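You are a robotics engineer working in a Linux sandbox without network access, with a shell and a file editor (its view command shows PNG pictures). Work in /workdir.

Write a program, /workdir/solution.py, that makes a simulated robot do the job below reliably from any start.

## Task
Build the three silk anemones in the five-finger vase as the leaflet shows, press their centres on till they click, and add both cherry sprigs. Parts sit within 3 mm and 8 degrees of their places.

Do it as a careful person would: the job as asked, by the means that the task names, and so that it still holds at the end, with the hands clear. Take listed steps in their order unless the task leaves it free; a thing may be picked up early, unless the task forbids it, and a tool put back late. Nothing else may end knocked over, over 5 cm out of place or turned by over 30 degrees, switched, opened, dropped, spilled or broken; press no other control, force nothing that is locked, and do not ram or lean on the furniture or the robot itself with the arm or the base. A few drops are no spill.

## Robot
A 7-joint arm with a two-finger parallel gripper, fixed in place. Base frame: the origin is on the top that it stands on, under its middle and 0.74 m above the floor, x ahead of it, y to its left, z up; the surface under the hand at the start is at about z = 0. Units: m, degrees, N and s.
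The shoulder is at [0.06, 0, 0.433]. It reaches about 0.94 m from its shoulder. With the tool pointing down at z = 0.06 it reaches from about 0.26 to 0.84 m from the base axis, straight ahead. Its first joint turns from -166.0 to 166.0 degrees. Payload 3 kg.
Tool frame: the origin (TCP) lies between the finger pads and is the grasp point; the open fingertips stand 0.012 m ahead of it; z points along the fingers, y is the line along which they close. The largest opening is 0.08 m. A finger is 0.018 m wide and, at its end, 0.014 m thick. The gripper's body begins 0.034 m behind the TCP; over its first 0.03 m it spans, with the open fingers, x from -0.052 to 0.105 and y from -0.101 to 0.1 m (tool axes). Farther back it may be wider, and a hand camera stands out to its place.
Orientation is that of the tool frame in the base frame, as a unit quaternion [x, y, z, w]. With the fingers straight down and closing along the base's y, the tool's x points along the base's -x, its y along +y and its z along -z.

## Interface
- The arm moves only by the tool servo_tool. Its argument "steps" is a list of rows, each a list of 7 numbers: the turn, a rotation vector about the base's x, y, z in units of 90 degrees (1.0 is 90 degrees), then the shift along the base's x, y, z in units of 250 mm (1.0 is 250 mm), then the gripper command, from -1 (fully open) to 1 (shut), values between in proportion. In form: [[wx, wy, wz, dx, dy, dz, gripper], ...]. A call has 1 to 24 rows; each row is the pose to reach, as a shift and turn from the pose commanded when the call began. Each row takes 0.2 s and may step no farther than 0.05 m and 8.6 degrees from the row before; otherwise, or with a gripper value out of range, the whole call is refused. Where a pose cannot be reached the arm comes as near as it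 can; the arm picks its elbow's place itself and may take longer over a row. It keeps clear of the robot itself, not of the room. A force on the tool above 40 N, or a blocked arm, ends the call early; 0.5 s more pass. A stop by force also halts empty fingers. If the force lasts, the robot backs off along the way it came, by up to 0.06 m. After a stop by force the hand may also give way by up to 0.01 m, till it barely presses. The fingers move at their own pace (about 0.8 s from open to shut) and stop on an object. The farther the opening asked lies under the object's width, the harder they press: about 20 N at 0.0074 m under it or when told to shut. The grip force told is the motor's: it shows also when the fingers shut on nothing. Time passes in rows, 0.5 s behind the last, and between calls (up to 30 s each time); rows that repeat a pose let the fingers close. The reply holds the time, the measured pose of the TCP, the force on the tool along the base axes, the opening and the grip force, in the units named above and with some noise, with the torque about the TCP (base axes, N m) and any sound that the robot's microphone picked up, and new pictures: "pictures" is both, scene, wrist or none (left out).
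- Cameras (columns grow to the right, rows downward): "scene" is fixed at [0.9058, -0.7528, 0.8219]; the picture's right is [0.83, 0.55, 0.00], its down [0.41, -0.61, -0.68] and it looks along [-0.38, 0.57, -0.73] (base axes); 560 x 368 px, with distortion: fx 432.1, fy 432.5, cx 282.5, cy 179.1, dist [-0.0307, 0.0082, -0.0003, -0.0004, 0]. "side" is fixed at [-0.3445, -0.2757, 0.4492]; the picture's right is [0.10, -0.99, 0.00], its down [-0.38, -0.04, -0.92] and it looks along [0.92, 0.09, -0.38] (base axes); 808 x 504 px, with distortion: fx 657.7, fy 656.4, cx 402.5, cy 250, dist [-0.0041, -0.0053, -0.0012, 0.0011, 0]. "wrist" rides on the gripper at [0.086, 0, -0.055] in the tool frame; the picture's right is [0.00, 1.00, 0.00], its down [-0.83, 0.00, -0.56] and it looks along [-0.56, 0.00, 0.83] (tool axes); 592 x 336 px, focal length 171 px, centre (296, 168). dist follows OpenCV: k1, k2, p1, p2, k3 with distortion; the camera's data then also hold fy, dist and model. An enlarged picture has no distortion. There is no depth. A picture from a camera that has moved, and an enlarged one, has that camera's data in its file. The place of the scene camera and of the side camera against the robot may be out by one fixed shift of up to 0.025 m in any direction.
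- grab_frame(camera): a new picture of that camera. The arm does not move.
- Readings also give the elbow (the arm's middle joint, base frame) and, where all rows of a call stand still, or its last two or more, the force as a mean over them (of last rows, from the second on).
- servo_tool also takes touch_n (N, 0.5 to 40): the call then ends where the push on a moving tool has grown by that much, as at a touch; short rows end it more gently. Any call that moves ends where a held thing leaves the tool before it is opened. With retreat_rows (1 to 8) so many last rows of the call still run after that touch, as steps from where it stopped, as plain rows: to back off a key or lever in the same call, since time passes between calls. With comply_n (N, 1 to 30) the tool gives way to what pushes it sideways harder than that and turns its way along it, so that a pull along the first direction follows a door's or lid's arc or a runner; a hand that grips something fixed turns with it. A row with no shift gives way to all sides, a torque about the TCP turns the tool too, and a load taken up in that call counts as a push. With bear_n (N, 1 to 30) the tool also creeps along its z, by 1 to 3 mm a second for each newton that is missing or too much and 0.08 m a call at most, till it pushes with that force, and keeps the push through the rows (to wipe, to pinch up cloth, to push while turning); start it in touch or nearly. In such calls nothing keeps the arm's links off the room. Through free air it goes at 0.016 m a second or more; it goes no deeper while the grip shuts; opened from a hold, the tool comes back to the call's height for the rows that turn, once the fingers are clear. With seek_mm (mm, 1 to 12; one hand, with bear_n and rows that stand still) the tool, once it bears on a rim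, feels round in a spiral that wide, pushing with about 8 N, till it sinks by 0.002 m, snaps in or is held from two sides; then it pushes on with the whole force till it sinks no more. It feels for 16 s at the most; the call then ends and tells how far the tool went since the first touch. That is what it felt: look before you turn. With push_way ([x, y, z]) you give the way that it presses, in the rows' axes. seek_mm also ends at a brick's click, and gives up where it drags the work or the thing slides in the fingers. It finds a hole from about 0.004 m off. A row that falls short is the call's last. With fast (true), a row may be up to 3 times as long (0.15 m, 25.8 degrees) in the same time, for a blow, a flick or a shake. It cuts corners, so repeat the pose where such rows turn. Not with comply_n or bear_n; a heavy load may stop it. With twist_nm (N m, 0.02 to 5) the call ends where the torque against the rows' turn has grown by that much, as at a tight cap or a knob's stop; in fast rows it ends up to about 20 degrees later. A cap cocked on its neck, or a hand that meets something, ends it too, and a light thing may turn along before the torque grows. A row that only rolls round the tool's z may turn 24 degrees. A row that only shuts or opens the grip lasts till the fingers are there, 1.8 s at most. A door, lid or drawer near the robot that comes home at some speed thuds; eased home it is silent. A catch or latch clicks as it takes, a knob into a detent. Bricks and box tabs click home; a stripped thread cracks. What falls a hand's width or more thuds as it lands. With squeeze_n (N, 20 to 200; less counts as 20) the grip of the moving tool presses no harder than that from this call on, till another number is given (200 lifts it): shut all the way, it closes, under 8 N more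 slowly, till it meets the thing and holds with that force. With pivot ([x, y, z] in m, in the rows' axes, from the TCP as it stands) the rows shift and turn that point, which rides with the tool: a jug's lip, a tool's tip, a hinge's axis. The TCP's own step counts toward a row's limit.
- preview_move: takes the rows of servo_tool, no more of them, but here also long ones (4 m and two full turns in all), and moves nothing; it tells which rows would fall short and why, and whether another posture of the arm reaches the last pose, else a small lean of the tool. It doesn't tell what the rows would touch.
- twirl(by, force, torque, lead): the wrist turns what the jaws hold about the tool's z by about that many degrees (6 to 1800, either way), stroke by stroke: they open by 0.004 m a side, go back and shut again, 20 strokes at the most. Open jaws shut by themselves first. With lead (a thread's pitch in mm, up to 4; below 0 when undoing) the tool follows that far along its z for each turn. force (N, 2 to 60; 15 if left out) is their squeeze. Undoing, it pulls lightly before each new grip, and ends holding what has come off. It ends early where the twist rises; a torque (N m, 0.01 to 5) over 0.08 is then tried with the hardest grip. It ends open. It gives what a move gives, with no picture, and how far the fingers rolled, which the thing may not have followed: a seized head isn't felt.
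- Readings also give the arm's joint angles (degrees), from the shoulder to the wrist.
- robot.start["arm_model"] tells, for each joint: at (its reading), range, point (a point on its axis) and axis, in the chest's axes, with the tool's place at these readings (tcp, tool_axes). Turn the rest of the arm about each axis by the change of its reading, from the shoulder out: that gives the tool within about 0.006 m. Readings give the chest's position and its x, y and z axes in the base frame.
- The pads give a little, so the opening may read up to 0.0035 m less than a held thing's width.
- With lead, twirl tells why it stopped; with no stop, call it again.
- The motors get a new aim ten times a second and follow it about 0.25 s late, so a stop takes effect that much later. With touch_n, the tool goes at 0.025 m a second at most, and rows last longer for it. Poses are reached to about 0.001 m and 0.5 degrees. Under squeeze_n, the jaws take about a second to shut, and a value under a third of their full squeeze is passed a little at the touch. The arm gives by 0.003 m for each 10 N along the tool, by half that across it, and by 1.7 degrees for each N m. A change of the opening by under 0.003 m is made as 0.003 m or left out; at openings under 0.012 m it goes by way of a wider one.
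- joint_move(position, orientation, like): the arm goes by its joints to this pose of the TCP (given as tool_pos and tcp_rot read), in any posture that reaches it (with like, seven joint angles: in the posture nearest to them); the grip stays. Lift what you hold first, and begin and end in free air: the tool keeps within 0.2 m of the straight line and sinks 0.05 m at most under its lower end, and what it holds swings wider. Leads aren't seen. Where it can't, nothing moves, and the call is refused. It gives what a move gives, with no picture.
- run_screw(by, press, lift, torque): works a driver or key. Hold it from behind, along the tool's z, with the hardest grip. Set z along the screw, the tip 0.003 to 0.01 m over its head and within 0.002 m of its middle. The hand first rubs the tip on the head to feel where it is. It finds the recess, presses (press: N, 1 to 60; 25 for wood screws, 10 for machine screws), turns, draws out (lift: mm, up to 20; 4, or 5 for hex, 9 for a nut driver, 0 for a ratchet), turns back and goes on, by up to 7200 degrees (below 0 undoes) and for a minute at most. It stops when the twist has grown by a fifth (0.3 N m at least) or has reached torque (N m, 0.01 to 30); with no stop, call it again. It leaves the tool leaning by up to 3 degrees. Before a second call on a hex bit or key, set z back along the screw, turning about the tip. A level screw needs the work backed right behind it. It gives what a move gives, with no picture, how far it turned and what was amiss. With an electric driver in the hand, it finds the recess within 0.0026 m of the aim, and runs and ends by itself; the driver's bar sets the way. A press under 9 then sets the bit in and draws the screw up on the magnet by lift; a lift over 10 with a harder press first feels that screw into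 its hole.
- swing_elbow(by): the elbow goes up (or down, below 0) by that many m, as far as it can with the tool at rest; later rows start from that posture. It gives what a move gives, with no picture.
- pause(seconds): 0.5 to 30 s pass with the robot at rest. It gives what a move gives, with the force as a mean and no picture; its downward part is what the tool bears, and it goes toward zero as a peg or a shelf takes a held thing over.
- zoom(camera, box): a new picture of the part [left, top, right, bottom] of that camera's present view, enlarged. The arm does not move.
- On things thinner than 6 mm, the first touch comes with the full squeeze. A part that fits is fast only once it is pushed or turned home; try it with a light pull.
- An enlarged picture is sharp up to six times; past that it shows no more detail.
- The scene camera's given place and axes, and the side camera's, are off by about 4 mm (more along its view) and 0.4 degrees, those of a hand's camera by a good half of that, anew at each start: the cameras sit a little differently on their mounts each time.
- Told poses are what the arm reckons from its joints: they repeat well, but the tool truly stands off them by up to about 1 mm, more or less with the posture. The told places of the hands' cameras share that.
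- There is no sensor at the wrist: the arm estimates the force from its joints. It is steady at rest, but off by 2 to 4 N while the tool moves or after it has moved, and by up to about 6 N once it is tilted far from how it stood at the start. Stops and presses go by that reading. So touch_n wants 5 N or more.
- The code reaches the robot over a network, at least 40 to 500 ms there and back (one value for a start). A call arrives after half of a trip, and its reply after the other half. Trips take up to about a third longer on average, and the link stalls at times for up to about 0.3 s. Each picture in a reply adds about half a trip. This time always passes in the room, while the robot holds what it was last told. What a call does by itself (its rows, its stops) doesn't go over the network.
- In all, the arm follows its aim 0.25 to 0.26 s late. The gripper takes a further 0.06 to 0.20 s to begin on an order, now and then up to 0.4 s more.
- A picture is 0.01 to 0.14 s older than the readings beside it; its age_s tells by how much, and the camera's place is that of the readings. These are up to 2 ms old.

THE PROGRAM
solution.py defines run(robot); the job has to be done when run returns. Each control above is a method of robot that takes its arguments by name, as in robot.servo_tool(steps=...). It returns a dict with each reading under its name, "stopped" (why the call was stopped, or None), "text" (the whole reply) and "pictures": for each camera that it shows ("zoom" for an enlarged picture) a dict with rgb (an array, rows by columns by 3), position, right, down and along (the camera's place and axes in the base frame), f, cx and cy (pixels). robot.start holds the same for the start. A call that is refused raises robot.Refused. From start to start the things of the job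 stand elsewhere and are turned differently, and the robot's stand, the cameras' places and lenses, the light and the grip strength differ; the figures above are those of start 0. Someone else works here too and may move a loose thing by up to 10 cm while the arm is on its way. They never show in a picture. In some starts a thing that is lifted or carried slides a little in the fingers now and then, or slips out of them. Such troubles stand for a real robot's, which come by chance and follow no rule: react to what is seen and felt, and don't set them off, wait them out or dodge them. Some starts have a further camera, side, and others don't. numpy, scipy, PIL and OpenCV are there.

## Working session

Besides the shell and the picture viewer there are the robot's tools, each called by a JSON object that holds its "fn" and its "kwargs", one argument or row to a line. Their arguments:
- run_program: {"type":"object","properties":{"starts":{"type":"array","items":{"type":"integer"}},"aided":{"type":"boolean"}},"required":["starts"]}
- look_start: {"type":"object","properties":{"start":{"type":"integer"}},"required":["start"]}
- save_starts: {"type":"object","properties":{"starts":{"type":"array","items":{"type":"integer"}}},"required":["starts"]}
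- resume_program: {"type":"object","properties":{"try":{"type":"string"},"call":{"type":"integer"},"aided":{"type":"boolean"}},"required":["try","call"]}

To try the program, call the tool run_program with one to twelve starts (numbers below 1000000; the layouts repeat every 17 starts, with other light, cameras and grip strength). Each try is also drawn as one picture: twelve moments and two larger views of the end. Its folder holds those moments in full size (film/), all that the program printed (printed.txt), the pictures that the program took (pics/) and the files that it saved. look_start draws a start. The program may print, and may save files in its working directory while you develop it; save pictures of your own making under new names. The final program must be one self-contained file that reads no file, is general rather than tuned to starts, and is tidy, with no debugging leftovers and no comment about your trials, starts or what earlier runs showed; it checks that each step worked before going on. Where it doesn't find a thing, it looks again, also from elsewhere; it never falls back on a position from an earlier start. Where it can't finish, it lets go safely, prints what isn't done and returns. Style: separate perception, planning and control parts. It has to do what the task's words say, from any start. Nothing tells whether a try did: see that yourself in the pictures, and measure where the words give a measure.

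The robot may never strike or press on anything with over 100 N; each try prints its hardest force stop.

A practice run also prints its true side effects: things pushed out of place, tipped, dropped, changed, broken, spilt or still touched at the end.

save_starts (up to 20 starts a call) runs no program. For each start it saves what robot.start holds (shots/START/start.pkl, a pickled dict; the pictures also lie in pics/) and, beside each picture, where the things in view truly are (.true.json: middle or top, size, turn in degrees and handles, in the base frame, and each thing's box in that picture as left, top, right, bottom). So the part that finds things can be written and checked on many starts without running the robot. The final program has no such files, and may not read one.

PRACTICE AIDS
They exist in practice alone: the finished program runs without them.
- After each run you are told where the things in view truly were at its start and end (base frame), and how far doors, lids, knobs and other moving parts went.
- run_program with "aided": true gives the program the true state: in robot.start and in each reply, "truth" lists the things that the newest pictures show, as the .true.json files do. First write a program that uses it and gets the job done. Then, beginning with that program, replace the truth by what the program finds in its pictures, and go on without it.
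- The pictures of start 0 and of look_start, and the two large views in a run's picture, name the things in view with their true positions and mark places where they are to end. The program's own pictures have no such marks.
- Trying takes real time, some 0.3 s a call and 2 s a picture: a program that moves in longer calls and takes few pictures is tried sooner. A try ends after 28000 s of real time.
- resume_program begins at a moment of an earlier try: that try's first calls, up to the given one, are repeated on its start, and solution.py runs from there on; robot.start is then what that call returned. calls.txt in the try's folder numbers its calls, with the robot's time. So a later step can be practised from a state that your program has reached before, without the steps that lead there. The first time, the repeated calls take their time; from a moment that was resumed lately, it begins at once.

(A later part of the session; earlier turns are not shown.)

{"fn": "run_program", "kwargs": {
  "starts": [97,98,99,100,101,102,103,104,105,106,107,108],
  "aided": true
}}

```text
start 97: the program ran to its end; ended at 1080 s after 579 calls; force stops 0; side effects: none; picture: runs/053_start97/film.png
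truly, at the start (base frame, m): five-finger vase middle [0.394, -0.004, 0.04], turned -79.0 degrees; short flower stem middle [0.066, -0.169, 0.065], turned -6.0 degrees; calyx middle [0.233, -0.265, 0.005], turned 31.0 degrees; large petal ring middle [0.76, -0.308, 0.009], turned -168.0 degrees; small petal ring middle [0.532, -0.364, 0.008], turned -27.0 degrees; long flower stem middle [0.197, -0.183, 0.083], turned -6.0 degrees; calyx middle [0.3, -0.049, 0.005], turned 120.0 degrees; large petal ring middle [0.605, -0.223, 0.009], turned -90.0 degrees; small petal ring middle [0.859, -0.165, 0.008], turned 72.0 degrees; short flower stem middle [0.11, -0.174, 0.065], turned -6.0 degrees; calyx middle [0.428, -0.216, 0.005], turned 77.0 degrees; large petal ring middle [0.702, -0.198, 0.009], turned 120.0 degrees; small petal ring middle [0.607, -0.298, 0.008], turned -11.0 degrees; cherry blossom sprig middle [0.241, -0.187, 0.063], turned -6.0 degrees; cherry blossom sprig middle [0.153, -0.178, 0.063], turned -6.0 degrees; flower centre middle [0.343, -0.338, 0.01], turned -145.0 degrees
truly, at the end (base frame, m): five-finger vase middle [0.361, -0.064, 0.04], turned -79.0 degrees; short flower stem middle [0.378, -0.154, 0.106], turned 117.0 degrees; calyx middle [0.381, -0.165, 0.142], turned 32.0 degrees; large petal ring middle [0.381, -0.169, 0.156], turned 166.0 degrees; small petal ring middle [0.382, -0.17, 0.158], turned -34.0 degrees; long flower stem middle [0.361, -0.064, 0.126], turned 9.0 degrees; calyx middle [0.361, -0.064, 0.182], turned -80.0 degrees; large petal ring middle [0.361, -0.064, 0.196], turned -68.0 degrees; small petal ring middle [0.361, -0.063, 0.199], turned -176.0 degrees; short flower stem middle [0.343, 0.027, 0.106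], turned 11.0 degrees; calyx middle [0.34, 0.039, 0.142], turned 52.0 degrees; large petal ring middle [0.34, 0.043, 0.155], turned 180.0 degrees; small petal ring middle [0.34, 0.043, 0.158], turned 39.0 degrees; cherry blossom sprig middle [0.369, -0.109, 0.105], turned -19.0 degrees; cherry blossom sprig middle [0.352, -0.018, 0.105], turned 131.0 degrees; flower centre middle [0.339, 0.045, 0.165], turned -118.0 degrees
Done: three anemones and two sprigs stand in the vase.

start 98: the program ran to its end; ended at 949 s after 570 calls; force stops 0; side effects: none; picture: runs/053_start98/film.png
truly, at the start (base frame, m): five-finger vase middle [0.36, -0.176, 0.04], turned 97.0 degrees; short flower stem middle [0.042, -0.283, 0.065], turned 14.0 degrees; calyx middle [0.362, -0.374, 0.005], turned -121.0 degrees; large petal ring middle [0.667, -0.127, 0.009], turned 27.0 degrees; small petal ring middle [0.502, -0.379, 0.008], turned 118.0 degrees; long flower stem middle [0.17, -0.252, 0.083], turned 14.0 degrees; calyx middle [0.174, -0.364, 0.005], turned 1.0 degrees; large petal ring middle [0.663, -0.351, 0.009], turned 67.0 degrees; small petal ring middle [0.863, -0.17, 0.008], turned -2.0 degrees; short flower stem middle [0.084, -0.273, 0.065], turned 14.0 degrees; calyx middle [0.11, -0.426, 0.005], turned -16.0 degrees; large petal ring middle [0.554, -0.275, 0.009], turned 66.0 degrees; small petal ring middle [0.77, -0.321, 0.008], turned -69.0 degrees; cherry blossom sprig middle [0.213, -0.241, 0.063], turned 14.0 degrees; cherry blossom sprig middle [0.127, -0.262, 0.063], turned 14.0 degrees; flower centre middle [0.192, -0.076, 0.01], turned 106.0 degrees
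truly, at the end (base frame, m): five-finger vase middle [0.359, -0.176, 0.04], turned 98.0 degrees; short flower stem middle [0.371, -0.268, 0.106], turned 103.0 degrees; calyx middle [0.358, -0.176, 0.182], turned -33.0 degrees; large petal ring middle [0.373, -0.283, 0.155], turned -31.0 degrees; small petal ring middle [0.373, -0.283, 0.158], turned 100.0 degrees; long flower stem middle [0.359, -0.176, 0.126], turned 28.0 degrees; calyx middle [0.373, -0.279, 0.142], turned 21.0 degrees; large petal ring middle [0.358, -0.176, 0.196], turned 63.0 degrees; small petal ring middle [0.358, -0.176, 0.199], turned 178.0 degrees; short flower stem middle [0.346, -0.084, 0.106], turned 129.0 degrees; calyx middle [0.344, -0.072, 0.142], turned 44.0 degrees; large petal ring middle [0.344, -0.068, 0.155], turned 116.0 degrees; small petal ring middle [0.344, -0.068, 0.158], turned 104.0 degrees; cherry blossom sprig middle [0.365, -0.222, 0.105], turned 7.0 degrees; cherry blossom sprig middle [0.353, -0.13, 0.105], turned 158.0 degrees; flower centre middle [0.344, -0.066, 0.165], turned 83.0 degrees
Done: three anemones and two sprigs stand in the vase.

start 99: the program ran to its end; ended at 1264 s after 853 calls; force stops 0; side effects: none; picture: runs/053_start99/film.png
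truly, at the start (base frame, m): five-finger vase middle [0.393, -0.195, 0.04], turned -180.0 degrees; short flower stem middle [0.064, -0.153, 0.065], turned -6.0 degrees; calyx middle [-0.019, -0.188, 0.005], turned 17.0 degrees; large petal ring middle [0.403, -0.397, 0.009], turned -15.0 degrees; small petal ring middle [0.716, -0.272, 0.008], turned -37.0 degrees; long flower stem middle [0.195, -0.167, 0.083], turned -6.0 degrees; calyx middle [0.394, -0.096, 0.005], turned 112.0 degrees; large petal ring middle [0.831, -0.208, 0.009], turned 25.0 degrees; small petal ring middle [0.556, -0.246, 0.008], turned -12.0 degrees; short flower stem middle [0.108, -0.157, 0.065], turned -6.0 degrees; calyx middle [0.271, -0.408, 0.005], turned 153.0 degrees; large petal ring middle [0.559, -0.361, 0.009], turned 108.0 degrees; small petal ring middle [0.748, -0.403, 0.008], turned -32.0 degrees; cherry blossom sprig middle [0.239, -0.171, 0.063], turned -6.0 degrees; cherry blossom sprig middle [0.152, -0.162, 0.063], turned -6.0 degrees; flower centre middle [0.188, -0.034, 0.01], turned 127.0 degrees
truly, at the end (base frame, m): five-finger vase middle [0.393, -0.195, 0.04], turned -180.0 degrees; short flower stem middle [0.301, -0.195, 0.106], turned 79.0 degrees; calyx middle [0.393, -0.195, 0.182], turned 56.0 degrees; large petal ring middle [0.286, -0.196, 0.156], turned 28.0 degrees; small petal ring middle [0.285, -0.196, 0.158], turned -108.0 degrees; long flower stem middle [0.393, -0.195, 0.126], turned 13.0 degrees; calyx middle [0.497, -0.195, 0.142], turned 126.0 degrees; large petal ring middle [0.393, -0.195, 0.196], turned -16.0 degrees; small petal ring middle [0.393, -0.195, 0.199], turned -52.0 degrees; short flower stem middle [0.486, -0.195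, 0.106], turned -6.0 degrees; calyx middle [0.29, -0.195, 0.142], turned 137.0 degrees; large petal ring middle [0.501, -0.194, 0.155], turned 92.0 degrees; small petal ring middle [0.502, -0.194, 0.158], turned 2.0 degrees; cherry blossom sprig middle [0.641, -0.248, 0.009], turned -70.0 degrees; cherry blossom sprig middle [0.347, -0.195, 0.106], turned -79.0 degrees; flower centre middle [0.393, -0.195, 0.206], turned 76.0 degrees
Not done: the sprig for tube 4: it can't be taken so that it would go on.

start 100: the program ran to its end; ended at 727 s after 498 calls; force stops 0; side effects: none; picture: runs/053_start100/film.png
truly, at the start (base frame, m): five-finger vase middle [0.518, -0.197, 0.04], turned 92.0 degrees; short flower stem middle [0.202, -0.087, 0.065], turned -2.0 degrees; calyx middle [0.204, -0.268, 0.005], turned -54.0 degrees; large petal ring middle [0.804, -0.042, 0.009], turned 76.0 degrees; small petal ring middle [0.784, -0.194, 0.008], turned -163.0 degrees; long flower stem middle [0.334, -0.091, 0.083], turned -2.0 degrees; calyx middle [0.17, -0.323, 0.005], turned 99.0 degrees; large petal ring middle [0.701, -0.308, 0.009], turned -153.0 degrees; small petal ring middle [0.613, -0.296, 0.008], turned 94.0 degrees; short flower stem middle [0.246, -0.088, 0.065], turned -2.0 degrees; calyx middle [0.449, -0.021, 0.005], turned -33.0 degrees; large petal ring middle [0.64, -0.103, 0.009], turned -134.0 degrees; small petal ring middle [0.83, -0.128, 0.008], turned 2.0 degrees; cherry blossom sprig middle [0.378, -0.092, 0.063], turned -2.0 degrees; cherry blossom sprig middle [0.29, -0.089, 0.063], turned -2.0 degrees; flower centre middle [0.343, -0.23, 0.01], turned 26.0 degrees
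truly, at the end (base frame, m): five-finger vase middle [0.518, -0.197, 0.04], turned 92.0 degrees; short flower stem middle [0.514, -0.105, 0.106], turned -14.0 degrees; calyx middle [0.518, -0.197, 0.182], turned -37.0 degrees; large petal ring middle [0.522, -0.305, 0.156], turned 32.0 degrees; small petal ring middle [0.522, -0.305, 0.159], turned 158.0 degrees; long flower stem middle [0.518, -0.197, 0.126], turned -31.0 degrees; calyx middle [0.513, -0.094, 0.142], turned -162.0 degrees; large petal ring middle [0.517, -0.197, 0.196], turned -144.0 degrees; small petal ring middle [0.517, -0.197, 0.199], turned 123.0 degrees; short flower stem middle [0.521, -0.29, 0.106], turned -16.0 degrees; calyx middle [0.522, -0.301, 0.142], turned -112.0 degrees; large petal ring middle [0.513, -0.09, 0.156], turned -172.0 degrees; small petal ring middle [0.514, -0.09, 0.159], turned 49.0 degrees; cherry blossom sprig middle [0.52, -0.244, 0.105], turned -88.0 degrees; cherry blossom sprig middle [0.516, -0.151, 0.105], turned 85.0 degrees; flower centre middle [0.522, -0.307, 0.165], turned 15.0 degrees
Done: three anemones and two sprigs stand in the vase.

start 101: the program ran to its end; ended at 727 s after 563 calls; force stops 0; side effects: none; picture: runs/053_start101/film.png
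truly, at the start (base frame, m): five-finger vase middle [0.485, 0.23, 0.04], turned -128.0 degrees; short flower stem middle [0.178, 0.106, 0.065], turned 41.0 degrees; calyx middle [0.291, 0.369, 0.005], turned 99.0 degrees; large petal ring middle [0.752, 0.411, 0.009], turned 48.0 degrees; small petal ring middle [0.684, 0.273, 0.008], turned -66.0 degrees; long flower stem middle [0.277, 0.193, 0.083], turned 41.0 degrees; calyx middle [0.314, 0.052, 0.005], turned -118.0 degrees; large petal ring middle [0.365, 0.296, 0.009], turned 8.0 degrees; small petal ring middle [0.612, 0.161, 0.008], turned 47.0 degrees; short flower stem middle [0.211, 0.135, 0.065], turned 41.0 degrees; calyx middle [0.308, -0.071, 0.005], turned 52.0 degrees; large petal ring middle [0.613, 0.506, 0.009], turned 91.0 degrees; small petal ring middle [0.58, 0.382, 0.008], turned -7.0 degrees; cherry blossom sprig middle [0.311, 0.222, 0.063], turned 41.0 degrees; cherry blossom sprig middle [0.244, 0.164, 0.063], turned 41.0 degrees; flower centre middle [0.475, 0.099, 0.01], turned -149.0 degrees
truly, at the end (base frame, m): five-finger vase middle [0.485, 0.23, 0.04], turned -128.0 degrees; short flower stem middle [0.543, 0.303, 0.106], turned 24.0 degrees; calyx middle [0.421, 0.149, 0.142], turned 119.0 degrees; large petal ring middle [0.419, 0.146, 0.156], turned -81.0 degrees; small petal ring middle [0.418, 0.145, 0.158], turned 55.0 degrees; long flower stem middle [0.485, 0.23, 0.126], turned -1.0 degrees; calyx middle [0.55, 0.312, 0.142], turned -131.0 degrees; large petal ring middle [0.486, 0.231, 0.196], turned 8.0 degrees; small petal ring middle [0.485, 0.23, 0.199], turned 68.0 degrees; short flower stem middle [0.428, 0.158, 0.106], turned 41.0 degrees; calyx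 middle [0.486, 0.23, 0.182], turned 100.0 degrees; large petal ring middle [0.552, 0.315, 0.155], turned -24.0 degrees; small petal ring middle [0.552, 0.316, 0.158], turned -114.0 degrees; cherry blossom sprig middle [0.457, 0.194, 0.105], turned 141.0 degrees; cherry blossom sprig middle [0.514, 0.267, 0.105], turned 82.0 degrees; flower centre middle [0.485, 0.23, 0.206], turned -76.0 degrees
Done: three anemones and two sprigs stand in the vase.

start 102: the program ran to its end; ended at 728 s after 446 calls; force stops 0; side effects: none; picture: runs/053_start102/film.png
truly, at the start (base frame, m): five-finger vase middle [0.414, -0.091, 0.04], turned 113.0 degrees; short flower stem middle [0.116, -0.239, 0.065], turned -5.0 degrees; calyx middle [0.28, -0.115, 0.005], turned -140.0 degrees; large petal ring middle [0.663, -0.184, 0.009], turned -86.0 degrees; small petal ring middle [0.807, -0.299, 0.008], turned -158.0 degrees; long flower stem middle [0.247, -0.25, 0.083], turned -5.0 degrees; calyx middle [0.473, -0.255, 0.005], turned -57.0 degrees; large petal ring middle [0.787, -0.162, 0.009], turned 142.0 degrees; small petal ring middle [0.585, -0.229, 0.008], turned 93.0 degrees; short flower stem middle [0.16, -0.243, 0.065], turned -5.0 degrees; calyx middle [0.35, -0.257, 0.005], turned 139.0 degrees; large petal ring middle [0.692, -0.359, 0.009], turned 139.0 degrees; small petal ring middle [0.496, -0.336, 0.008], turned 37.0 degrees; cherry blossom sprig middle [0.291, -0.254, 0.063], turned -5.0 degrees; cherry blossom sprig middle [0.203, -0.247, 0.063], turned -5.0 degrees; flower centre middle [0.53, -0.238, 0.01], turned 74.0 degrees
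truly, at the end (base frame, m): five-finger vase middle [0.414, -0.091, 0.04], turned 113.0 degrees; short flower stem middle [0.378, -0.005, 0.106], turned 44.0 degrees; calyx middle [0.454, -0.186, 0.142], turned -130.0 degrees; large petal ring middle [0.455, -0.19, 0.155], turned -114.0 degrees; small petal ring middle [0.864, -0.365, 0.008], turned -148.0 degrees; long flower stem middle [0.414, -0.091, 0.126], turned 3.0 degrees; calyx middle [0.374, 0.005, 0.142], turned -55.0 degrees; large petal ring middle [0.414, -0.091, 0.196], turned 152.0 degrees; small petal ring middle [0.414, -0.09, 0.199], turned 53.0 degrees; short flower stem middle [0.45, -0.176, 0.106], turned 16.0 degrees; calyx middle [0.414, -0.091, 0.182], turned 119.0 degrees; large petal ring middle [0.372, 0.008, 0.156], turned 76.0 degrees; small petal ring middle [0.372, 0.009, 0.158], turned 98.0 degrees; cherry blossom sprig middle [0.432, -0.133, 0.106], turned -110.0 degrees; cherry blossom sprig middle [0.396, -0.048, 0.105], turned 145.0 degrees; flower centre middle [0.53, -0.238, 0.01], turned 74.0 degrees
Not done: the red small ring for tube 1: the red small ring is out of the hand's reach.
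Not done: the centre for tube 1: the part under it is lacking.

start 103: the program ran to its end; ended at 878 s after 631 calls; force stops 0; side effects: fl white outer on the floor; picture: runs/053_start103/film.png
truly, at the start (base frame, m): five-finger vase middle [0.527, -0.178, 0.04], turned 122.0 degrees; short flower stem middle [0.84, -0.119, 0.065], turned 180.0 degrees; calyx middle [0.826, -0.023, 0.005], turned 94.0 degrees; large petal ring middle [0.206, -0.119, 0.009], turned 138.0 degrees; small petal ring middle [0.374, 0.048, 0.008], turned 127.0 degrees; long flower stem middle [0.708, -0.119, 0.083], turned 180.0 degrees; calyx middle [0.82, -0.178, 0.005], turned 41.0 degrees; large petal ring middle [0.197, 0.006, 0.009], turned -102.0 degrees; small petal ring middle [0.552, 0.063, 0.008], turned -147.0 degrees; short flower stem middle [0.796, -0.119, 0.065], turned 180.0 degrees; calyx middle [0.562, -0.024, 0.005], turned -31.0 degrees; large petal ring middle [0.327, -0.071, 0.009], turned -178.0 degrees; small petal ring middle [0.291, 0.007, 0.008], turned -23.0 degrees; cherry blossom sprig middle [0.664, -0.119, 0.063], turned 180.0 degrees; cherry blossom sprig middle [0.752, -0.119, 0.063], turned 180.0 degrees; flower centre middle [0.783, 0.047, 0.01], turned -27.0 degrees
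truly, at the end (base frame, m): five-finger vase middle [0.527, -0.178, 0.04], turned 122.0 degrees; short flower stem middle [0.478, -0.099, 0.106], turned -114.0 degrees; calyx middle [0.472, -0.09, 0.142], turned 102.0 degrees; large petal ring middle [0.584, -0.27, 0.155], turned -40.0 degrees; small petal ring middle [0.585, -0.27, 0.158], turned -136.0 degrees; long flower stem middle [0.527, -0.178, 0.126], turned 134.0 degrees; calyx middle [0.527, -0.178, 0.182], turned -40.0 degrees; large petal ring middle [0.534, 0.167, -0.731], turned -127.0 degrees; small petal ring middle [0.552, 0.063, 0.008], turned -147.0 degrees; short flower stem middle [0.576, -0.257, 0.106], turned 122.0 degrees; calyx middle [0.582, -0.267, 0.142], turned -53.0 degrees; large petal ring middle [0.471, -0.086, 0.155], turned 133.0 degrees; small petal ring middle [0.469, -0.086, 0.158], turned -111.0 degrees; cherry blossom sprig middle [0.551, -0.217, 0.105], turned 179.0 degrees; cherry blossom sprig middle [0.503, -0.139, 0.106], turned 19.0 degrees; flower centre middle [0.469, -0.085, 0.165], turned -35.0 degrees
Not done: the white large ring for tube 3: it isn't to be seen.
Not done: the white small ring for tube 3: the part under it is lacking.
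Not done: the centre for tube 3: the part under it is lacking.

start 104: the program ran to its end; ended at 655 s after 479 calls; force stops 0; side effects: none; picture: runs/053_start104/film.png
truly, at the start (base frame, m): five-finger vase middle [0.394, -0.279, 0.04], turned -91.0 degrees; short flower stem middle [0.103, -0.203, 0.065], turned -3.0 degrees; calyx middle [0.229, -0.283, 0.005], turned 49.0 degrees; large petal ring middle [0.532, -0.12, 0.009], turned -122.0 degrees; small petal ring middle [0.597, -0.25, 0.008], turned 172.0 degrees; long flower stem middle [0.235, -0.21, 0.083], turned -3.0 degrees; calyx middle [0.13, -0.344, 0.005], turned -156.0 degrees; large petal ring middle [0.726, -0.169, 0.009], turned -130.0 degrees; small petal ring middle [0.732, -0.269, 0.008], turned -138.0 degrees; short flower stem middle [0.147, -0.205, 0.065], turned -3.0 degrees; calyx middle [0.185, -0.002, 0.005], turned 78.0 degrees; large petal ring middle [0.407, -0.093, 0.009], turned 93.0 degrees; small petal ring middle [0.515, -0.341, 0.008], turned 140.0 degrees; cherry blossom sprig middle [0.279, -0.212, 0.063], turned -3.0 degrees; cherry blossom sprig middle [0.191, -0.208, 0.063], turned -3.0 degrees; flower centre middle [0.49, -0.239, 0.01], turned -149.0 degrees
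truly, at the end (base frame, m): five-finger vase middle [0.394, -0.279, 0.04], turned -91.0 degrees; short flower stem middle [0.396, -0.186, 0.106], turned 28.0 degrees; calyx middle [0.396, -0.175, 0.142], turned 47.0 degrees; large petal ring middle [0.392, -0.387, 0.155], turned -161.0 degrees; small petal ring middle [0.392, -0.388, 0.158], turned 146.0 degrees; long flower stem middle [0.394, -0.279, 0.126], turned -13.0 degrees; calyx middle [0.392, -0.383, 0.142], turned -145.0 degrees; large petal ring middle [0.394, -0.279, 0.196], turned -160.0 degrees; small petal ring middle [0.394, -0.278, 0.199], turned -149.0 degrees; short flower stem middle [0.392, -0.372, 0.106], turned -30.0 degrees; large petal ring middle [0.396, -0.171, 0.155], turned -116.0 degrees; small petal ring middle [0.396, -0.17, 0.158], turned 111.0 degrees; cherry blossom sprig middle [0.393, -0.325, 0.105], turned -33.0 degrees; cherry blossom sprig middle [0.395, -0.233, 0.105], turned 126.0 degrees; flower centre middle [0.394, -0.279, 0.206], turned -170.0 degrees; flower centre middle [0.392, -0.389, 0.165], turned 168.0 degrees
Done: three anemones and two sprigs stand in the vase.

start 105: the program ran to its end; ended at 795 s after 553 calls; force stops 0; side effects: none; picture: runs/053_start105/film.png
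truly, at the start (base frame, m): five-finger vase middle [0.451, -0.011, 0.04], turned 95.0 degrees; short flower stem middle [0.177, -0.204, 0.065], turned 20.0 degrees; calyx middle [0.298, -0.323, 0.005], turned -109.0 degrees; large petal ring middle [0.776, -0.167, 0.009], turned -113.0 degrees; small petal ring middle [0.55, -0.08, 0.008], turned 34.0 degrees; long flower stem middle [0.301, -0.159, 0.083], turned 20.0 degrees; calyx middle [0.349, -0.073, 0.005], turned 171.0 degrees; large petal ring middle [0.551, -0.211, 0.009], turned -157.0 degrees; small petal ring middle [0.424, -0.167, 0.008], turned 7.0 degrees; short flower stem middle [0.218, -0.189, 0.065], turned 20.0 degrees; calyx middle [0.207, -0.267, 0.005], turned -12.0 degrees; large petal ring middle [0.387, -0.312, 0.009], turned -149.0 degrees; small petal ring middle [0.637, -0.308, 0.008], turned -49.0 degrees; cherry blossom sprig middle [0.342, -0.144, 0.063], turned 20.0 degrees; cherry blossom sprig middle [0.259, -0.174, 0.063], turned 20.0 degrees; flower centre middle [0.326, 0.001, 0.01], turned -124.0 degrees
truly, at the end (base frame, m): five-finger vase middle [0.451, -0.011, 0.04], turned 95.0 degrees; short flower stem middle [0.442, 0.081, 0.106], turned 48.0 degrees; calyx middle [0.461, -0.114, 0.142], turned -101.0 degrees; large petal ring middle [0.461, -0.118, 0.155], turned -146.0 degrees; small petal ring middle [0.461, -0.119, 0.158], turned 51.0 degrees; long flower stem middle [0.451, -0.011, 0.126], turned 34.0 degrees; calyx middle [0.451, -0.01, 0.182], turned 143.0 degrees; large petal ring middle [0.451, -0.01, 0.196], turned 167.0 degrees; small petal ring middle [0.45, -0.011, 0.199], turned -14.0 degrees; short flower stem middle [0.46, -0.103, 0.106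], turned 6.0 degrees; calyx middle [0.441, 0.092, 0.142], turned 87.0 degrees; large petal ring middle [0.441, 0.096, 0.156], turned -47.0 degrees; small petal ring middle [0.44, 0.097, 0.158], turned 45.0 degrees; cherry blossom sprig middle [0.455, -0.056, 0.106], turned -3.0 degrees; cherry blossom sprig middle [0.447, 0.036, 0.105], turned 126.0 degrees; flower centre middle [0.451, -0.011, 0.206], turned -118.0 degrees
Done: three anemones and two sprigs stand in the vase.

start 106: the program ran to its end; ended at 730 s after 479 calls; force stops 0; side effects: none; picture: runs/053_start106/film.png
truly, at the start (base frame, m): five-finger vase middle [0.524, 0.069, 0.04], turned -89.0 degrees; short flower stem middle [0.234, 0.014, 0.065], turned 0.0 degrees; calyx middle [0.334, 0.136, 0.005], turned -132.0 degrees; large petal ring middle [0.53, -0.134, 0.009], turned 62.0 degrees; small petal ring middle [0.797, 0.07, 0.008], turned -19.0 degrees; long flower stem middle [0.366, 0.014, 0.083], turned 0.0 degrees; calyx middle [0.401, -0.047, 0.005], turned 44.0 degrees; large petal ring middle [0.741, -0.072, 0.009], turned -73.0 degrees; small petal ring middle [0.635, -0.186, 0.008], turned -16.0 degrees; short flower stem middle [0.278, 0.014, 0.065], turned 0.0 degrees; calyx middle [0.242, -0.127, 0.005], turned 87.0 degrees; large petal ring middle [0.884, -0.168, 0.009], turned -155.0 degrees; small petal ring middle [0.866, 0.02, 0.008], turned -88.0 degrees; cherry blossom sprig middle [0.41, 0.014, 0.063], turned 0.0 degrees; cherry blossom sprig middle [0.322, 0.014, 0.063], turned 0.0 degrees; flower centre middle [0.391, -0.098, 0.01], turned 17.0 degrees
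truly, at the end (base frame, m): five-finger vase middle [0.524, 0.069, 0.04], turned -89.0 degrees; short flower stem middle [0.522, 0.162, 0.106], turned -28.0 degrees; large petal ring middle [0.525, -0.038, 0.155], turned 40.0 degrees; small petal ring middle [0.526, -0.039, 0.158], turned -57.0 degrees; long flower stem middle [0.523, 0.069, 0.126], turned -20.0 degrees; calyx middle [0.524, 0.07, 0.182], turned -25.0 degrees; large petal ring middle [0.523, 0.069, 0.196], turned -63.0 degrees; small petal ring middle [0.524, 0.069, 0.199], turned -24.0 degrees; short flower stem middle [0.525, -0.023, 0.106], turned 6.0 degrees; calyx middle [0.522, 0.174, 0.142], turned 120.0 degrees; large petal ring middle [0.522, 0.178, 0.155], turned -93.0 degrees; small petal ring middle [0.521, 0.179, 0.158], turned -34.0 degrees; cherry blossom sprig middle [0.525, 0.023, 0.105], turned -89.0 degrees; cherry blossom sprig middle [0.523, 0.115, 0.106], turned 70.0 degrees; flower centre middle [0.525, -0.04, 0.165], turned 8.0 degrees; flower centre middle [0.522, 0.18, 0.165], turned 141.0 degrees
Done: three anemones and two sprigs stand in the vase.

start 107: the program ran to its end; ended at 793 s after 516 calls; force stops 0; side effects: none; picture: runs/053_start107/film.png
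truly, at the start (base frame, m): five-finger vase middle [0.572, 0.391, 0.04], turned -49.0 degrees; short flower stem middle [0.181, 0.083, 0.065], turned 30.0 degrees; calyx middle [0.318, 0.044, 0.005], turned 102.0 degrees; large petal ring middle [0.689, 0.421, 0.009], turned -98.0 degrees; small petal ring middle [0.686, 0.247, 0.008], turned -158.0 degrees; long flower stem middle [0.296, 0.148, 0.083], turned 30.0 degrees; calyx middle [0.441, 0.047, 0.005], turned -94.0 degrees; large petal ring middle [0.579, 0.54, 0.009], turned -59.0 degrees; small petal ring middle [0.338, 0.278, 0.008], turned 43.0 degrees; short flower stem middle [0.22, 0.104, 0.065], turned 30.0 degrees; calyx middle [0.299, 0.334, 0.005], turned -136.0 degrees; large petal ring middle [0.61, 0.2, 0.009], turned 40.0 degrees; small petal ring middle [0.782, 0.344, 0.008], turned 53.0 degrees; cherry blossom sprig middle [0.335, 0.169, 0.063], turned 30.0 degrees; cherry blossom sprig middle [0.258, 0.126, 0.063], turned 30.0 degrees; flower centre middle [0.327, -0.091, 0.01], turned -104.0 degrees
truly, at the end (base frame, m): five-finger vase middle [0.572, 0.391, 0.04], turned -49.0 degrees; short flower stem middle [0.511, 0.46, 0.106], turned 31.0 degrees; calyx middle [0.572, 0.39, 0.182], turned 122.0 degrees; large petal ring middle [0.643, 0.31, 0.156], turned -119.0 degrees; small petal ring middle [0.643, 0.309, 0.158], turned -127.0 degrees; long flower stem middle [0.572, 0.391, 0.126], turned 37.0 degrees; calyx middle [0.504, 0.468, 0.142], turned -43.0 degrees; large petal ring middle [0.572, 0.39, 0.196], turned -106.0 degrees; small petal ring middle [0.572, 0.39, 0.199], turned 12.0 degrees; short flower stem middle [0.633, 0.321, 0.106], turned 89.0 degrees;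 calyx middle [0.64, 0.313, 0.142], turned -174.0 degrees; large petal ring middle [0.501, 0.471, 0.156], turned 89.0 degrees; small petal ring middle [0.501, 0.472, 0.158], turned 135.0 degrees; cherry blossom sprig middle [0.603, 0.356, 0.105], turned -49.0 degrees; cherry blossom sprig middle [0.542, 0.425, 0.106], turned 101.0 degrees; flower centre middle [0.572, 0.391, 0.206], turned -52.0 degrees
Done: three anemones and two sprigs stand in the vase.

start 108: the program ran to its end; ended at 683 s after 516 calls; force stops 0; side effects: fl calyx2 on the floor; picture: runs/053_start108/film.png
truly, at the start (base frame, m): five-finger vase middle [0.36, -0.308, 0.04], turned -93.0 degrees; short flower stem middle [-0.067, -0.206, 0.065], turned 7.0 degrees; calyx middle [0.306, -0.057, 0.005], turned -26.0 degrees; large petal ring middle [0.62, -0.384, 0.009], turned 157.0 degrees; small petal ring middle [0.702, -0.188, 0.008], turned 69.0 degrees; long flower stem middle [0.064, -0.189, 0.083], turned 7.0 degrees; calyx middle [-0.16, -0.267, 0.005], turned -148.0 degrees; large petal ring middle [0.557, -0.27, 0.009], turned -47.0 degrees; small petal ring middle [0.202, -0.333, 0.008], turned -43.0 degrees; short flower stem middle [-0.023, -0.2, 0.065], turned 7.0 degrees; calyx middle [0.129, -0.357, 0.005], turned 97.0 degrees; large petal ring middle [0.196, -0.216, 0.009], turned -28.0 degrees; small petal ring middle [0.759, -0.309, 0.008], turned -6.0 degrees; cherry blossom sprig middle [0.108, -0.183, 0.063], turned 7.0 degrees; cherry blossom sprig middle [0.021, -0.194, 0.063], turned 7.0 degrees; flower centre middle [0.186, -0.085, 0.01], turned 162.0 degrees
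truly, at the end (base frame, m): five-finger vase middle [0.36, -0.308, 0.04], turned -93.0 degrees; short flower stem middle [0.355, -0.401, 0.106], turned 81.0 degrees; calyx middle [0.366, -0.204, 0.142], turned -116.0 degrees; large petal ring middle [0.354, -0.416, 0.155], turned 140.0 degrees; small petal ring middle [0.354, -0.417, 0.158], turned 21.0 degrees; long flower stem middle [0.36, -0.308, 0.126], turned 48.0 degrees; calyx middle [0.355, -0.42, -0.735], turned -151.0 degrees; large petal ring middle [0.557, -0.27, 0.009], turned -47.0 degrees; small petal ring middle [0.202, -0.333, 0.008], turned -43.0 degrees; short flower stem middle [0.365, -0.216, 0.106], turned 118.0 degrees; calyx middle [0.354, -0.412, 0.142], turned 118.0 degrees; large petal ring middle [0.366, -0.2, 0.155], turned -129.0 degrees; small petal ring middle [0.366, -0.199, 0.158], turned -18.0 degrees; cherry blossom sprig middle [0.363, -0.262, 0.105], turned -4.0 degrees; cherry blossom sprig middle [0.358, -0.354, 0.106], turned -144.0 degrees; flower centre middle [0.186, -0.085, 0.01], turned 162.0 degrees
Not done: the calyx for tube 3: it isn't to be seen.
Not done: the white large ring for tube 3: the part under it is lacking.
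Not done: the white small ring for tube 3: the part under it is lacking.
Not done: the centre for tube 3: the part under it is lacking.
```

```bash
cd /workdir; python3 dev/rep.py 53 | cut -c1-700
```

```text
053_start100  
  0 short stem green: [64] slid 6.2 w 4.8 held [58.22 0.66 92.16] [-0.53 -0. -0.84];
  4 short stem green: [93] slid 6.6 w 4.8 held [73.66 0.71 80.25] [-0.68 0. -0.74];
  0 calyx green: [125] slid 4.1 w 24.8 held [-1.48 0.97 12.02] [ 0.01 -0.06 -1. ];
  low: at[127]0.32
053_start101  
  4 large ring blue: [230] ~ stopped: the held thing left the tool F [ 1.4 -2.5 -0.7]; [231] check_hold Missing the blue large ring isn't where it should be; [231] find blue large ring [0.58 0.37 0.17]; [240] FALLEN large ring (array([633.68, 278.76, 9. ]), array([0., 0., 1.])) 0.94;
  0 small ring red: [309] slid 4.4 w 43.9 held [-5.24 1.75 18.4 ] [ 0.17 -0.05 -0.98]; [309] bring Trouble no way to put the red small ring in place; [309] set_down red small ring; [318] find red small ring [0.36 0.37 0.01]; [326] FALLEN small ring (array([362.53, 366.56, 8. ]), array([0., 0., 1.])) 0.97;
  4 small ring blue: [365] slid 4.3 w 43.2 held [-8.98 0.75 19.07] [ 0.27 -0.03 -0.96];
  low: at[27]0.25 at[27]0.27 at[27]0.24 at[27]0.31 at[27]0.22 at[27]0.25 at[27]0.24 pin<m_entry[91]0.44
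053_start102  
  4 short stem green: [88] slid 4.1 w 4.8 held [ 39.86 -0.49 100.88] [-0.37 0. -0.93];
  4 large ring blue: [220] slid 12.7 w 57.8 held [ 0.41 2.19 23.85] [ 0.35 -0.06 -0.93];
  0 small ring red: [261] pick Missing the red small ring isn't where it should be; [261] find red small ring [ 0.81 -0.3 0.01]; [270] FALLEN small ring (array([ 864.74, -363.87, 8. ]), array([0., 0., 1.])) 0.98; [270] shift Trouble the red small ring is out of the hand's reach; [270] shift Trouble the red small ring is out of the hand's reach; [270] shift Trouble the red small ring is out of the hand's reach; [270] shift Trouble the red small ring is out of the hand's reach; [270] shift Trouble the red small ring is out of the hand's reach; [270] shift Trouble the red small ring is out of the hand's reach; [270] shift Trouble the red small ring is out of the hand's reach; [270] shift Troubl
  low: at[77]0.01
053_start103  
  2 large ring white: [245] pick Missing the white large ring isn't where it should be; [245] find white large ring [0.2 0.01 0.01]; [260] ~ out of reach, approached as far as the arm can: row 1 (row 1: the arm would meet the rob; [260] reach false; [266] FALLEN large ring (array([195.96, 6.37, 9. ]), array([0., 0., 1.])) 0.73; [274] pick Missing the white large ring isn't where it should be; [274] find white large ring [0.2 0.01 0.01]; [287] FALLEN large ring (array([196.09, 6.2 , 9. ]), array([0., 0., 1.])) 0.74; [300] set_down white large ring; [303] ~ heard: thud | stopped: the held thing left the tool F [-0.2 0.3 -0.6]; [304] ~ heard: thud F [-0.2 -0.2 -0.8]; [304] check_hold Missing th
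  0 small ring red: [434] slid 9.6 w 42.0 held [-1.1 -3.5 19.62] [-0.01 0.17 -0.99]; [434] bring Trouble no way to put the red small ring in place; [434] set_down red small ring; [443] find red small ring [ 0.5 -0.35 0.01]; [458] FALLEN small ring (array([ 500.12, -348.8 , 8. ]), array([0., 0., 1.])) 0.97;
  low: at[69]0.23 at[75]0.00
053_start104  
  0 short stem green: [64] slid 5.0 w 4.6 held [57.27 -0.37 92.46] [-0.53 0. -0.85];
  4 short stem green: [90] slid 6.4 w 4.8 held [73.57 -0.15 79.74] [-0.68 0. -0.74];
  low: at[119]0.40 at[119]0.44
053_start105  
  4 short stem green: [88] slid 5.6 w 4.6 held [57.47 -0.42 92.04] [-0.53 0. -0.85];
  4 small ring blue: [302] slid 5.9 w 43.0 held [-1.35 2.14 17.94] [-0.01 -0.09 -1. ]; [302] bring Trouble no way to put the blue small ring in place; [302] set_down blue small ring; [310] find blue small ring [ 0.59 -0.18 0.01]; [320] FALLEN small ring (array([ 590.23, -178.73, 8. ]), array([0., 0., 1.])) 0.97;
  2 small ring white: [364] posture off [ -5. 11. 4. 132. -1. 67. 0.] [-35. 0. -1. -0. 0. 0. -0.]; [365] ~ heard: thud | stopped: the held thing left the tool F [ 1.3 -0.3 0.5]; [366] check_hold Missing the white small ring isn't where it should be; [366] find white small ring [ 0.39 -0.25 0.23]; [374] FALLEN small ring (array([ 315.41, -222.57, 8. ]), array([0., 0., 1.])) 0.78;
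  4 centre dark: [461] posture off [ 63. 1. -43. 153. -26. 33. 32.] [-36. -0. 35. -0. -1. 0. 1.];
053_start106  
  low: sits_home[32]0.40 still_held[115]0.41
053_start107  
  : [36] set_down red large ring; [44] find red large ring [0.48 0.27 0.01]; [52] FALLEN large ring (array([482.79, 270.72, 9. ]), array([0., 0., 1.])) 0.96;
053_start108  
  0 short stem green: [64] slid 4.6 w 4.7 held [57.56 0.28 92.46] [-0.53 0. -0.85];
  4 short stem green: [96] slid 5.1 w 4.6 held [57.67 0.31 92.45] [-0.53 -0. -0.85];
  4 calyx green: [153] ~ stopped: the held thing left the tool F [2. 0.5 0.6]; [154] ~ heard: thud F [ 1.7 -0.4 1.2]; [154] check_hold Missing the calyx isn't where it should be; [154] find green calyx [ 0.03 -0.37 0.12]; [159] look_again !!; [173] look_again !!;
  2 calyx green: [212] find green calyx None; [212] look_again !!; [224] look_again !!; [237] take Lost it isn't to be seen; [237] GAVE UP it isn't to be seen;
  4 small ring blue: [337] slid 17.3 w 41.1 held [ 0.75 -4.56 15.92] [ 0.03 0.3 -0.95]; [337] bring Trouble no way to put the blue small ring in place; [337] set_down blue small ring; [345] find blue small ring [ 0.48 -0.15 0.01]; [357] FALLEN small ring (array([ 481.95, -151.31, 8. ]), array([0., 0., 1.])) 0.96;
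  1 sprig pink: [468] still_holds false; [469] insert false;
053_start97  
  : [21] locate_vase false; [59] set_down calyx; [67] find green calyx [ 0.51 -0.12 0.01]; [79] FALLEN calyx None 0.3; [79] look_again !!; [93] look_again !!;
  0 short stem green: [143] slid 4.7 w 4.8 held [-73.21 -2.32 80.58] [ 0.68 0.02 -0.73];
  4 calyx green: [224] slid 4.1 w 25.1 held [-8.59 -0.6 14.43] [ 0.3 -0. -0.95];
  2 calyx green: [236] find green calyx None; [236] look_again !!; [254] FALLEN calyx (array([ 509.12, -120.26, 5. ]), array([0., 0., 1.])) 0.88;
  2 small ring white: [427] sees_home false; [428] release Missing the white small ring isn't where it should be;
  0 centre dark: [456] posture off [ 30. -1. -62. 153. 16. 38. 84.] [-74. 1. 74. -0. 1. 0. -1.];
  low: vase<locate_vase[7, 8, 9, 10]0.05 at[47]0.27 at[47]0.44 at[47]0.14 at[47]0.26 at[47]0.25 at[47]0.24 at[47]0.20 at[48]0.22 at[48]0.31 at[48]0.26 at[48]0.17 at[48]0.23 at[48]0.19 at[48]0.18 at[48]0.16 at[48]0.23 sits_home[61]0.37 sits_home<sees_home[133]0.25
053_start98  
  : [34] set_down centre; [40] find dark centre [ 0.5 -0.17 0.01]; [47] posture off [ -9. 24. -14. 159. 3. -11. -144.] [ 5. 1. -12. -2. -36. 0. 30.]; [49] FALLEN centre None 0.3; [53] FALLEN centre (array([ 501.18, -172.79, 10.15]), array([0., 0., 1.])) 0.58;
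  2 calyx green: [203] slid 4.1 w 26.2 held [ 2.51 0.47 16.13] [-0.1 -0.05 -0.99];
  2 small ring white: [364] ~ stopped in row 6: the held thing left the tool F [-0.2 -2. 0.3]; [365] check_hold Missing the white small ring isn't where it should be; [365] find white small ring [ 0.86 -0.17 0.04]; [373] FALLEN small ring (array([ 854.16, -164.24, 8. ]), array([0., 0., 1.])) 0.8;
  2 centre dark: [471] pick Missing the centre isn't where it should be; [471] find dark centre [ 0.28 -0.31 0.01]; [480] FALLEN centre (array([ 209.11, -364.03, 10.15]), array([0., 0., 1.])) 0.54;
  3 sprig pink: [565] DEPTH sprig 3 18.9 24.0;
  low: at[125]0.01
053_start99  
  0 calyx green: [119] slid 5.4 w 26.5 held [-7.49 0.74 14.84] [ 0.28 -0.05 -0.96];
  2 calyx green: [178] slid 11.5 w 25.2 held [-13.43 0.55 9.69] [ 0.43 -0.06 -0.9 ];
  1 sprig pink: [457] slid 4.6 w 17.0 held [-56.06 2.76 99.09] [ 0.49 -0.03 -0.87];
  3 sprig pink: [486] held not seen; [492] held not seen; [498] held not seen; [503] held not seen; [508] held not seen; [513] held not seen; [513] place Trouble the sprig doesn't go on; [513] set_down sprig; [517] ~ heard: thud F [-0.5 2. 1.8]; [519] find pink sprig [ 0.56 -0.26 0.03]; [531] FALLEN sprig (array([ 551.61, -262.41, 5.7 ]), array([ 1. , 0.02, -0.04])) 0.79; [543] set_down sprig; [548] find pink sprig [ 0.57 -0.26 0.01]; [560] FALLEN sprig (array([ 572.28, -259.77, 6.38]), array([ 1. , 0.03, -0.02])) 0.81; [572] set_down sprig; [577] find pink sprig [ 0.58 -0.24 0.01]; [589] FALLEN sprig (array([ 583.17, -238.18, 10.51]), array([ 0.8 , -0.6 , 0.02])) 0.76; [598] set_down sprig;
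  low: at[27]0.23 at[27]0.22 at[27]0.22 at[27]0.32 at[27]0.28 at[27]0.22 at[27]0.21 at[27]0.23 at[27]0.25 at[120]0.00
```

```bash
cd /workdir; ls runs | sed 's/_start.*//' | uniq -c | awk '$1>=6{printf "%s(%s) ",$2,$1}'; echo; for d in runs/0{2[0-9],3[0-9],4[0-9],53}_*; do [ -f $d/log.txt ] && grep -A14 "left the tool" $d/log.txt | grep -E "left the tool|find !!|FALLEN" | cut -c1-110 | tr '\n' ' ' | sed "s|^|$(basename $d) |; s/  */ /g; s/the held thing left the tool//g; s/; the commanded[^[]*//g; s/array//g" | cut -c1-330 | sed 's/$/\n/'; done | grep -v '^$'
```

```text
007(6) 008(11) 016(7) 023(12) 030(6) 034(6) 040(6) 047(12) 053(12) 
023_start33 [194] ~ stopped in row 6: [-0.2 
030_start17 [206] ~ stopped in row 6: [0.7 0 [207] find !! red large ring [ 0.66 -0.18 0.04] [215] FALLEN large ring (([ 662.06, -181.53, 9. ]), ([0., 0., 1.])) 0.94 
034_start21 [37] ~ stopped in row 5: [-1.1 - [38] find !! green long stem [0.37 0.01 0.05] 
040_start21 [300] ~ stopped: [-0.7 -0.9 -2.9 [305] find !! blue small ring [0.52 0.17 0.19] [336] find !! blue small ring None 
040_start22 [325] ~ heard: thud | stopped: [ [326] find !! blue small ring [0.79 0.34 0.23] [357] find !! blue small ring None 
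047_start89 [303] ~ heard: thud | stopped: [ [304] find !! blue small ring [0.82 0.02 0.16] [312] FALLEN small ring (([812.1 , -11.03, 8. ]), ([-0., -0., -1.])) 0.96 [325] ~ stopped: [ 1.6 -1.5 3.1 [326] find !! blue small ring [ 0.8 -0.02 0.06] [334] FALLEN small ring (([801.92, -25.06, 8. ]), ([-0., -0., -1.])) 0.9 [354] find 
047_start94 [483] ~ heard: thud | stopped: [ [692] ~ heard: thud | stopped: [ [693] find !! white small ring [ 0.5 -0.16 0.22] 
047_start96 [37] ~ stopped in row 6: [-0.7 - [38] find !! green long stem [ 0.28 -0.19 0.05] [43] find !! green long stem [ 0.29 -0.19 0.08] [49] find !! green long stem [ 0.29 -0.19 0.08] 
048_start89 [8] ~ heard: thud | stopped in row 3: 
053_start101 [230] ~ stopped: [ 1.4 -2.5 -0.7 [231] find !! blue large ring [0.58 0.37 0.17] [240] FALLEN large ring (([633.68, 278.76, 9. ]), ([0., 0., 1.])) 0.94 
053_start103 [303] ~ heard: thud | stopped: [ [304] find !! white large ring [0.55 0.09 0.13] 
053_start105 [365] ~ heard: thud | stopped: [ [366] find !! white small ring [ 0.39 -0.25 0.23] [374] FALLEN small ring (([ 315.41, -222.57, 8. ]), ([0., 0., 1.])) 0.78 
053_start108 [153] ~ stopped: [2. 0.5 0.6] [154] find !! green calyx [ 0.03 -0.37 0.12] 
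053_start98 [364] ~ stopped in row 6: [-0.2 [365] find !! white small ring [ 0.86 -0.17 0.04] [373] FALLEN small ring (([ 854.16, -164.24, 8. ]), ([0., 0., 1.])) 0.8 
```

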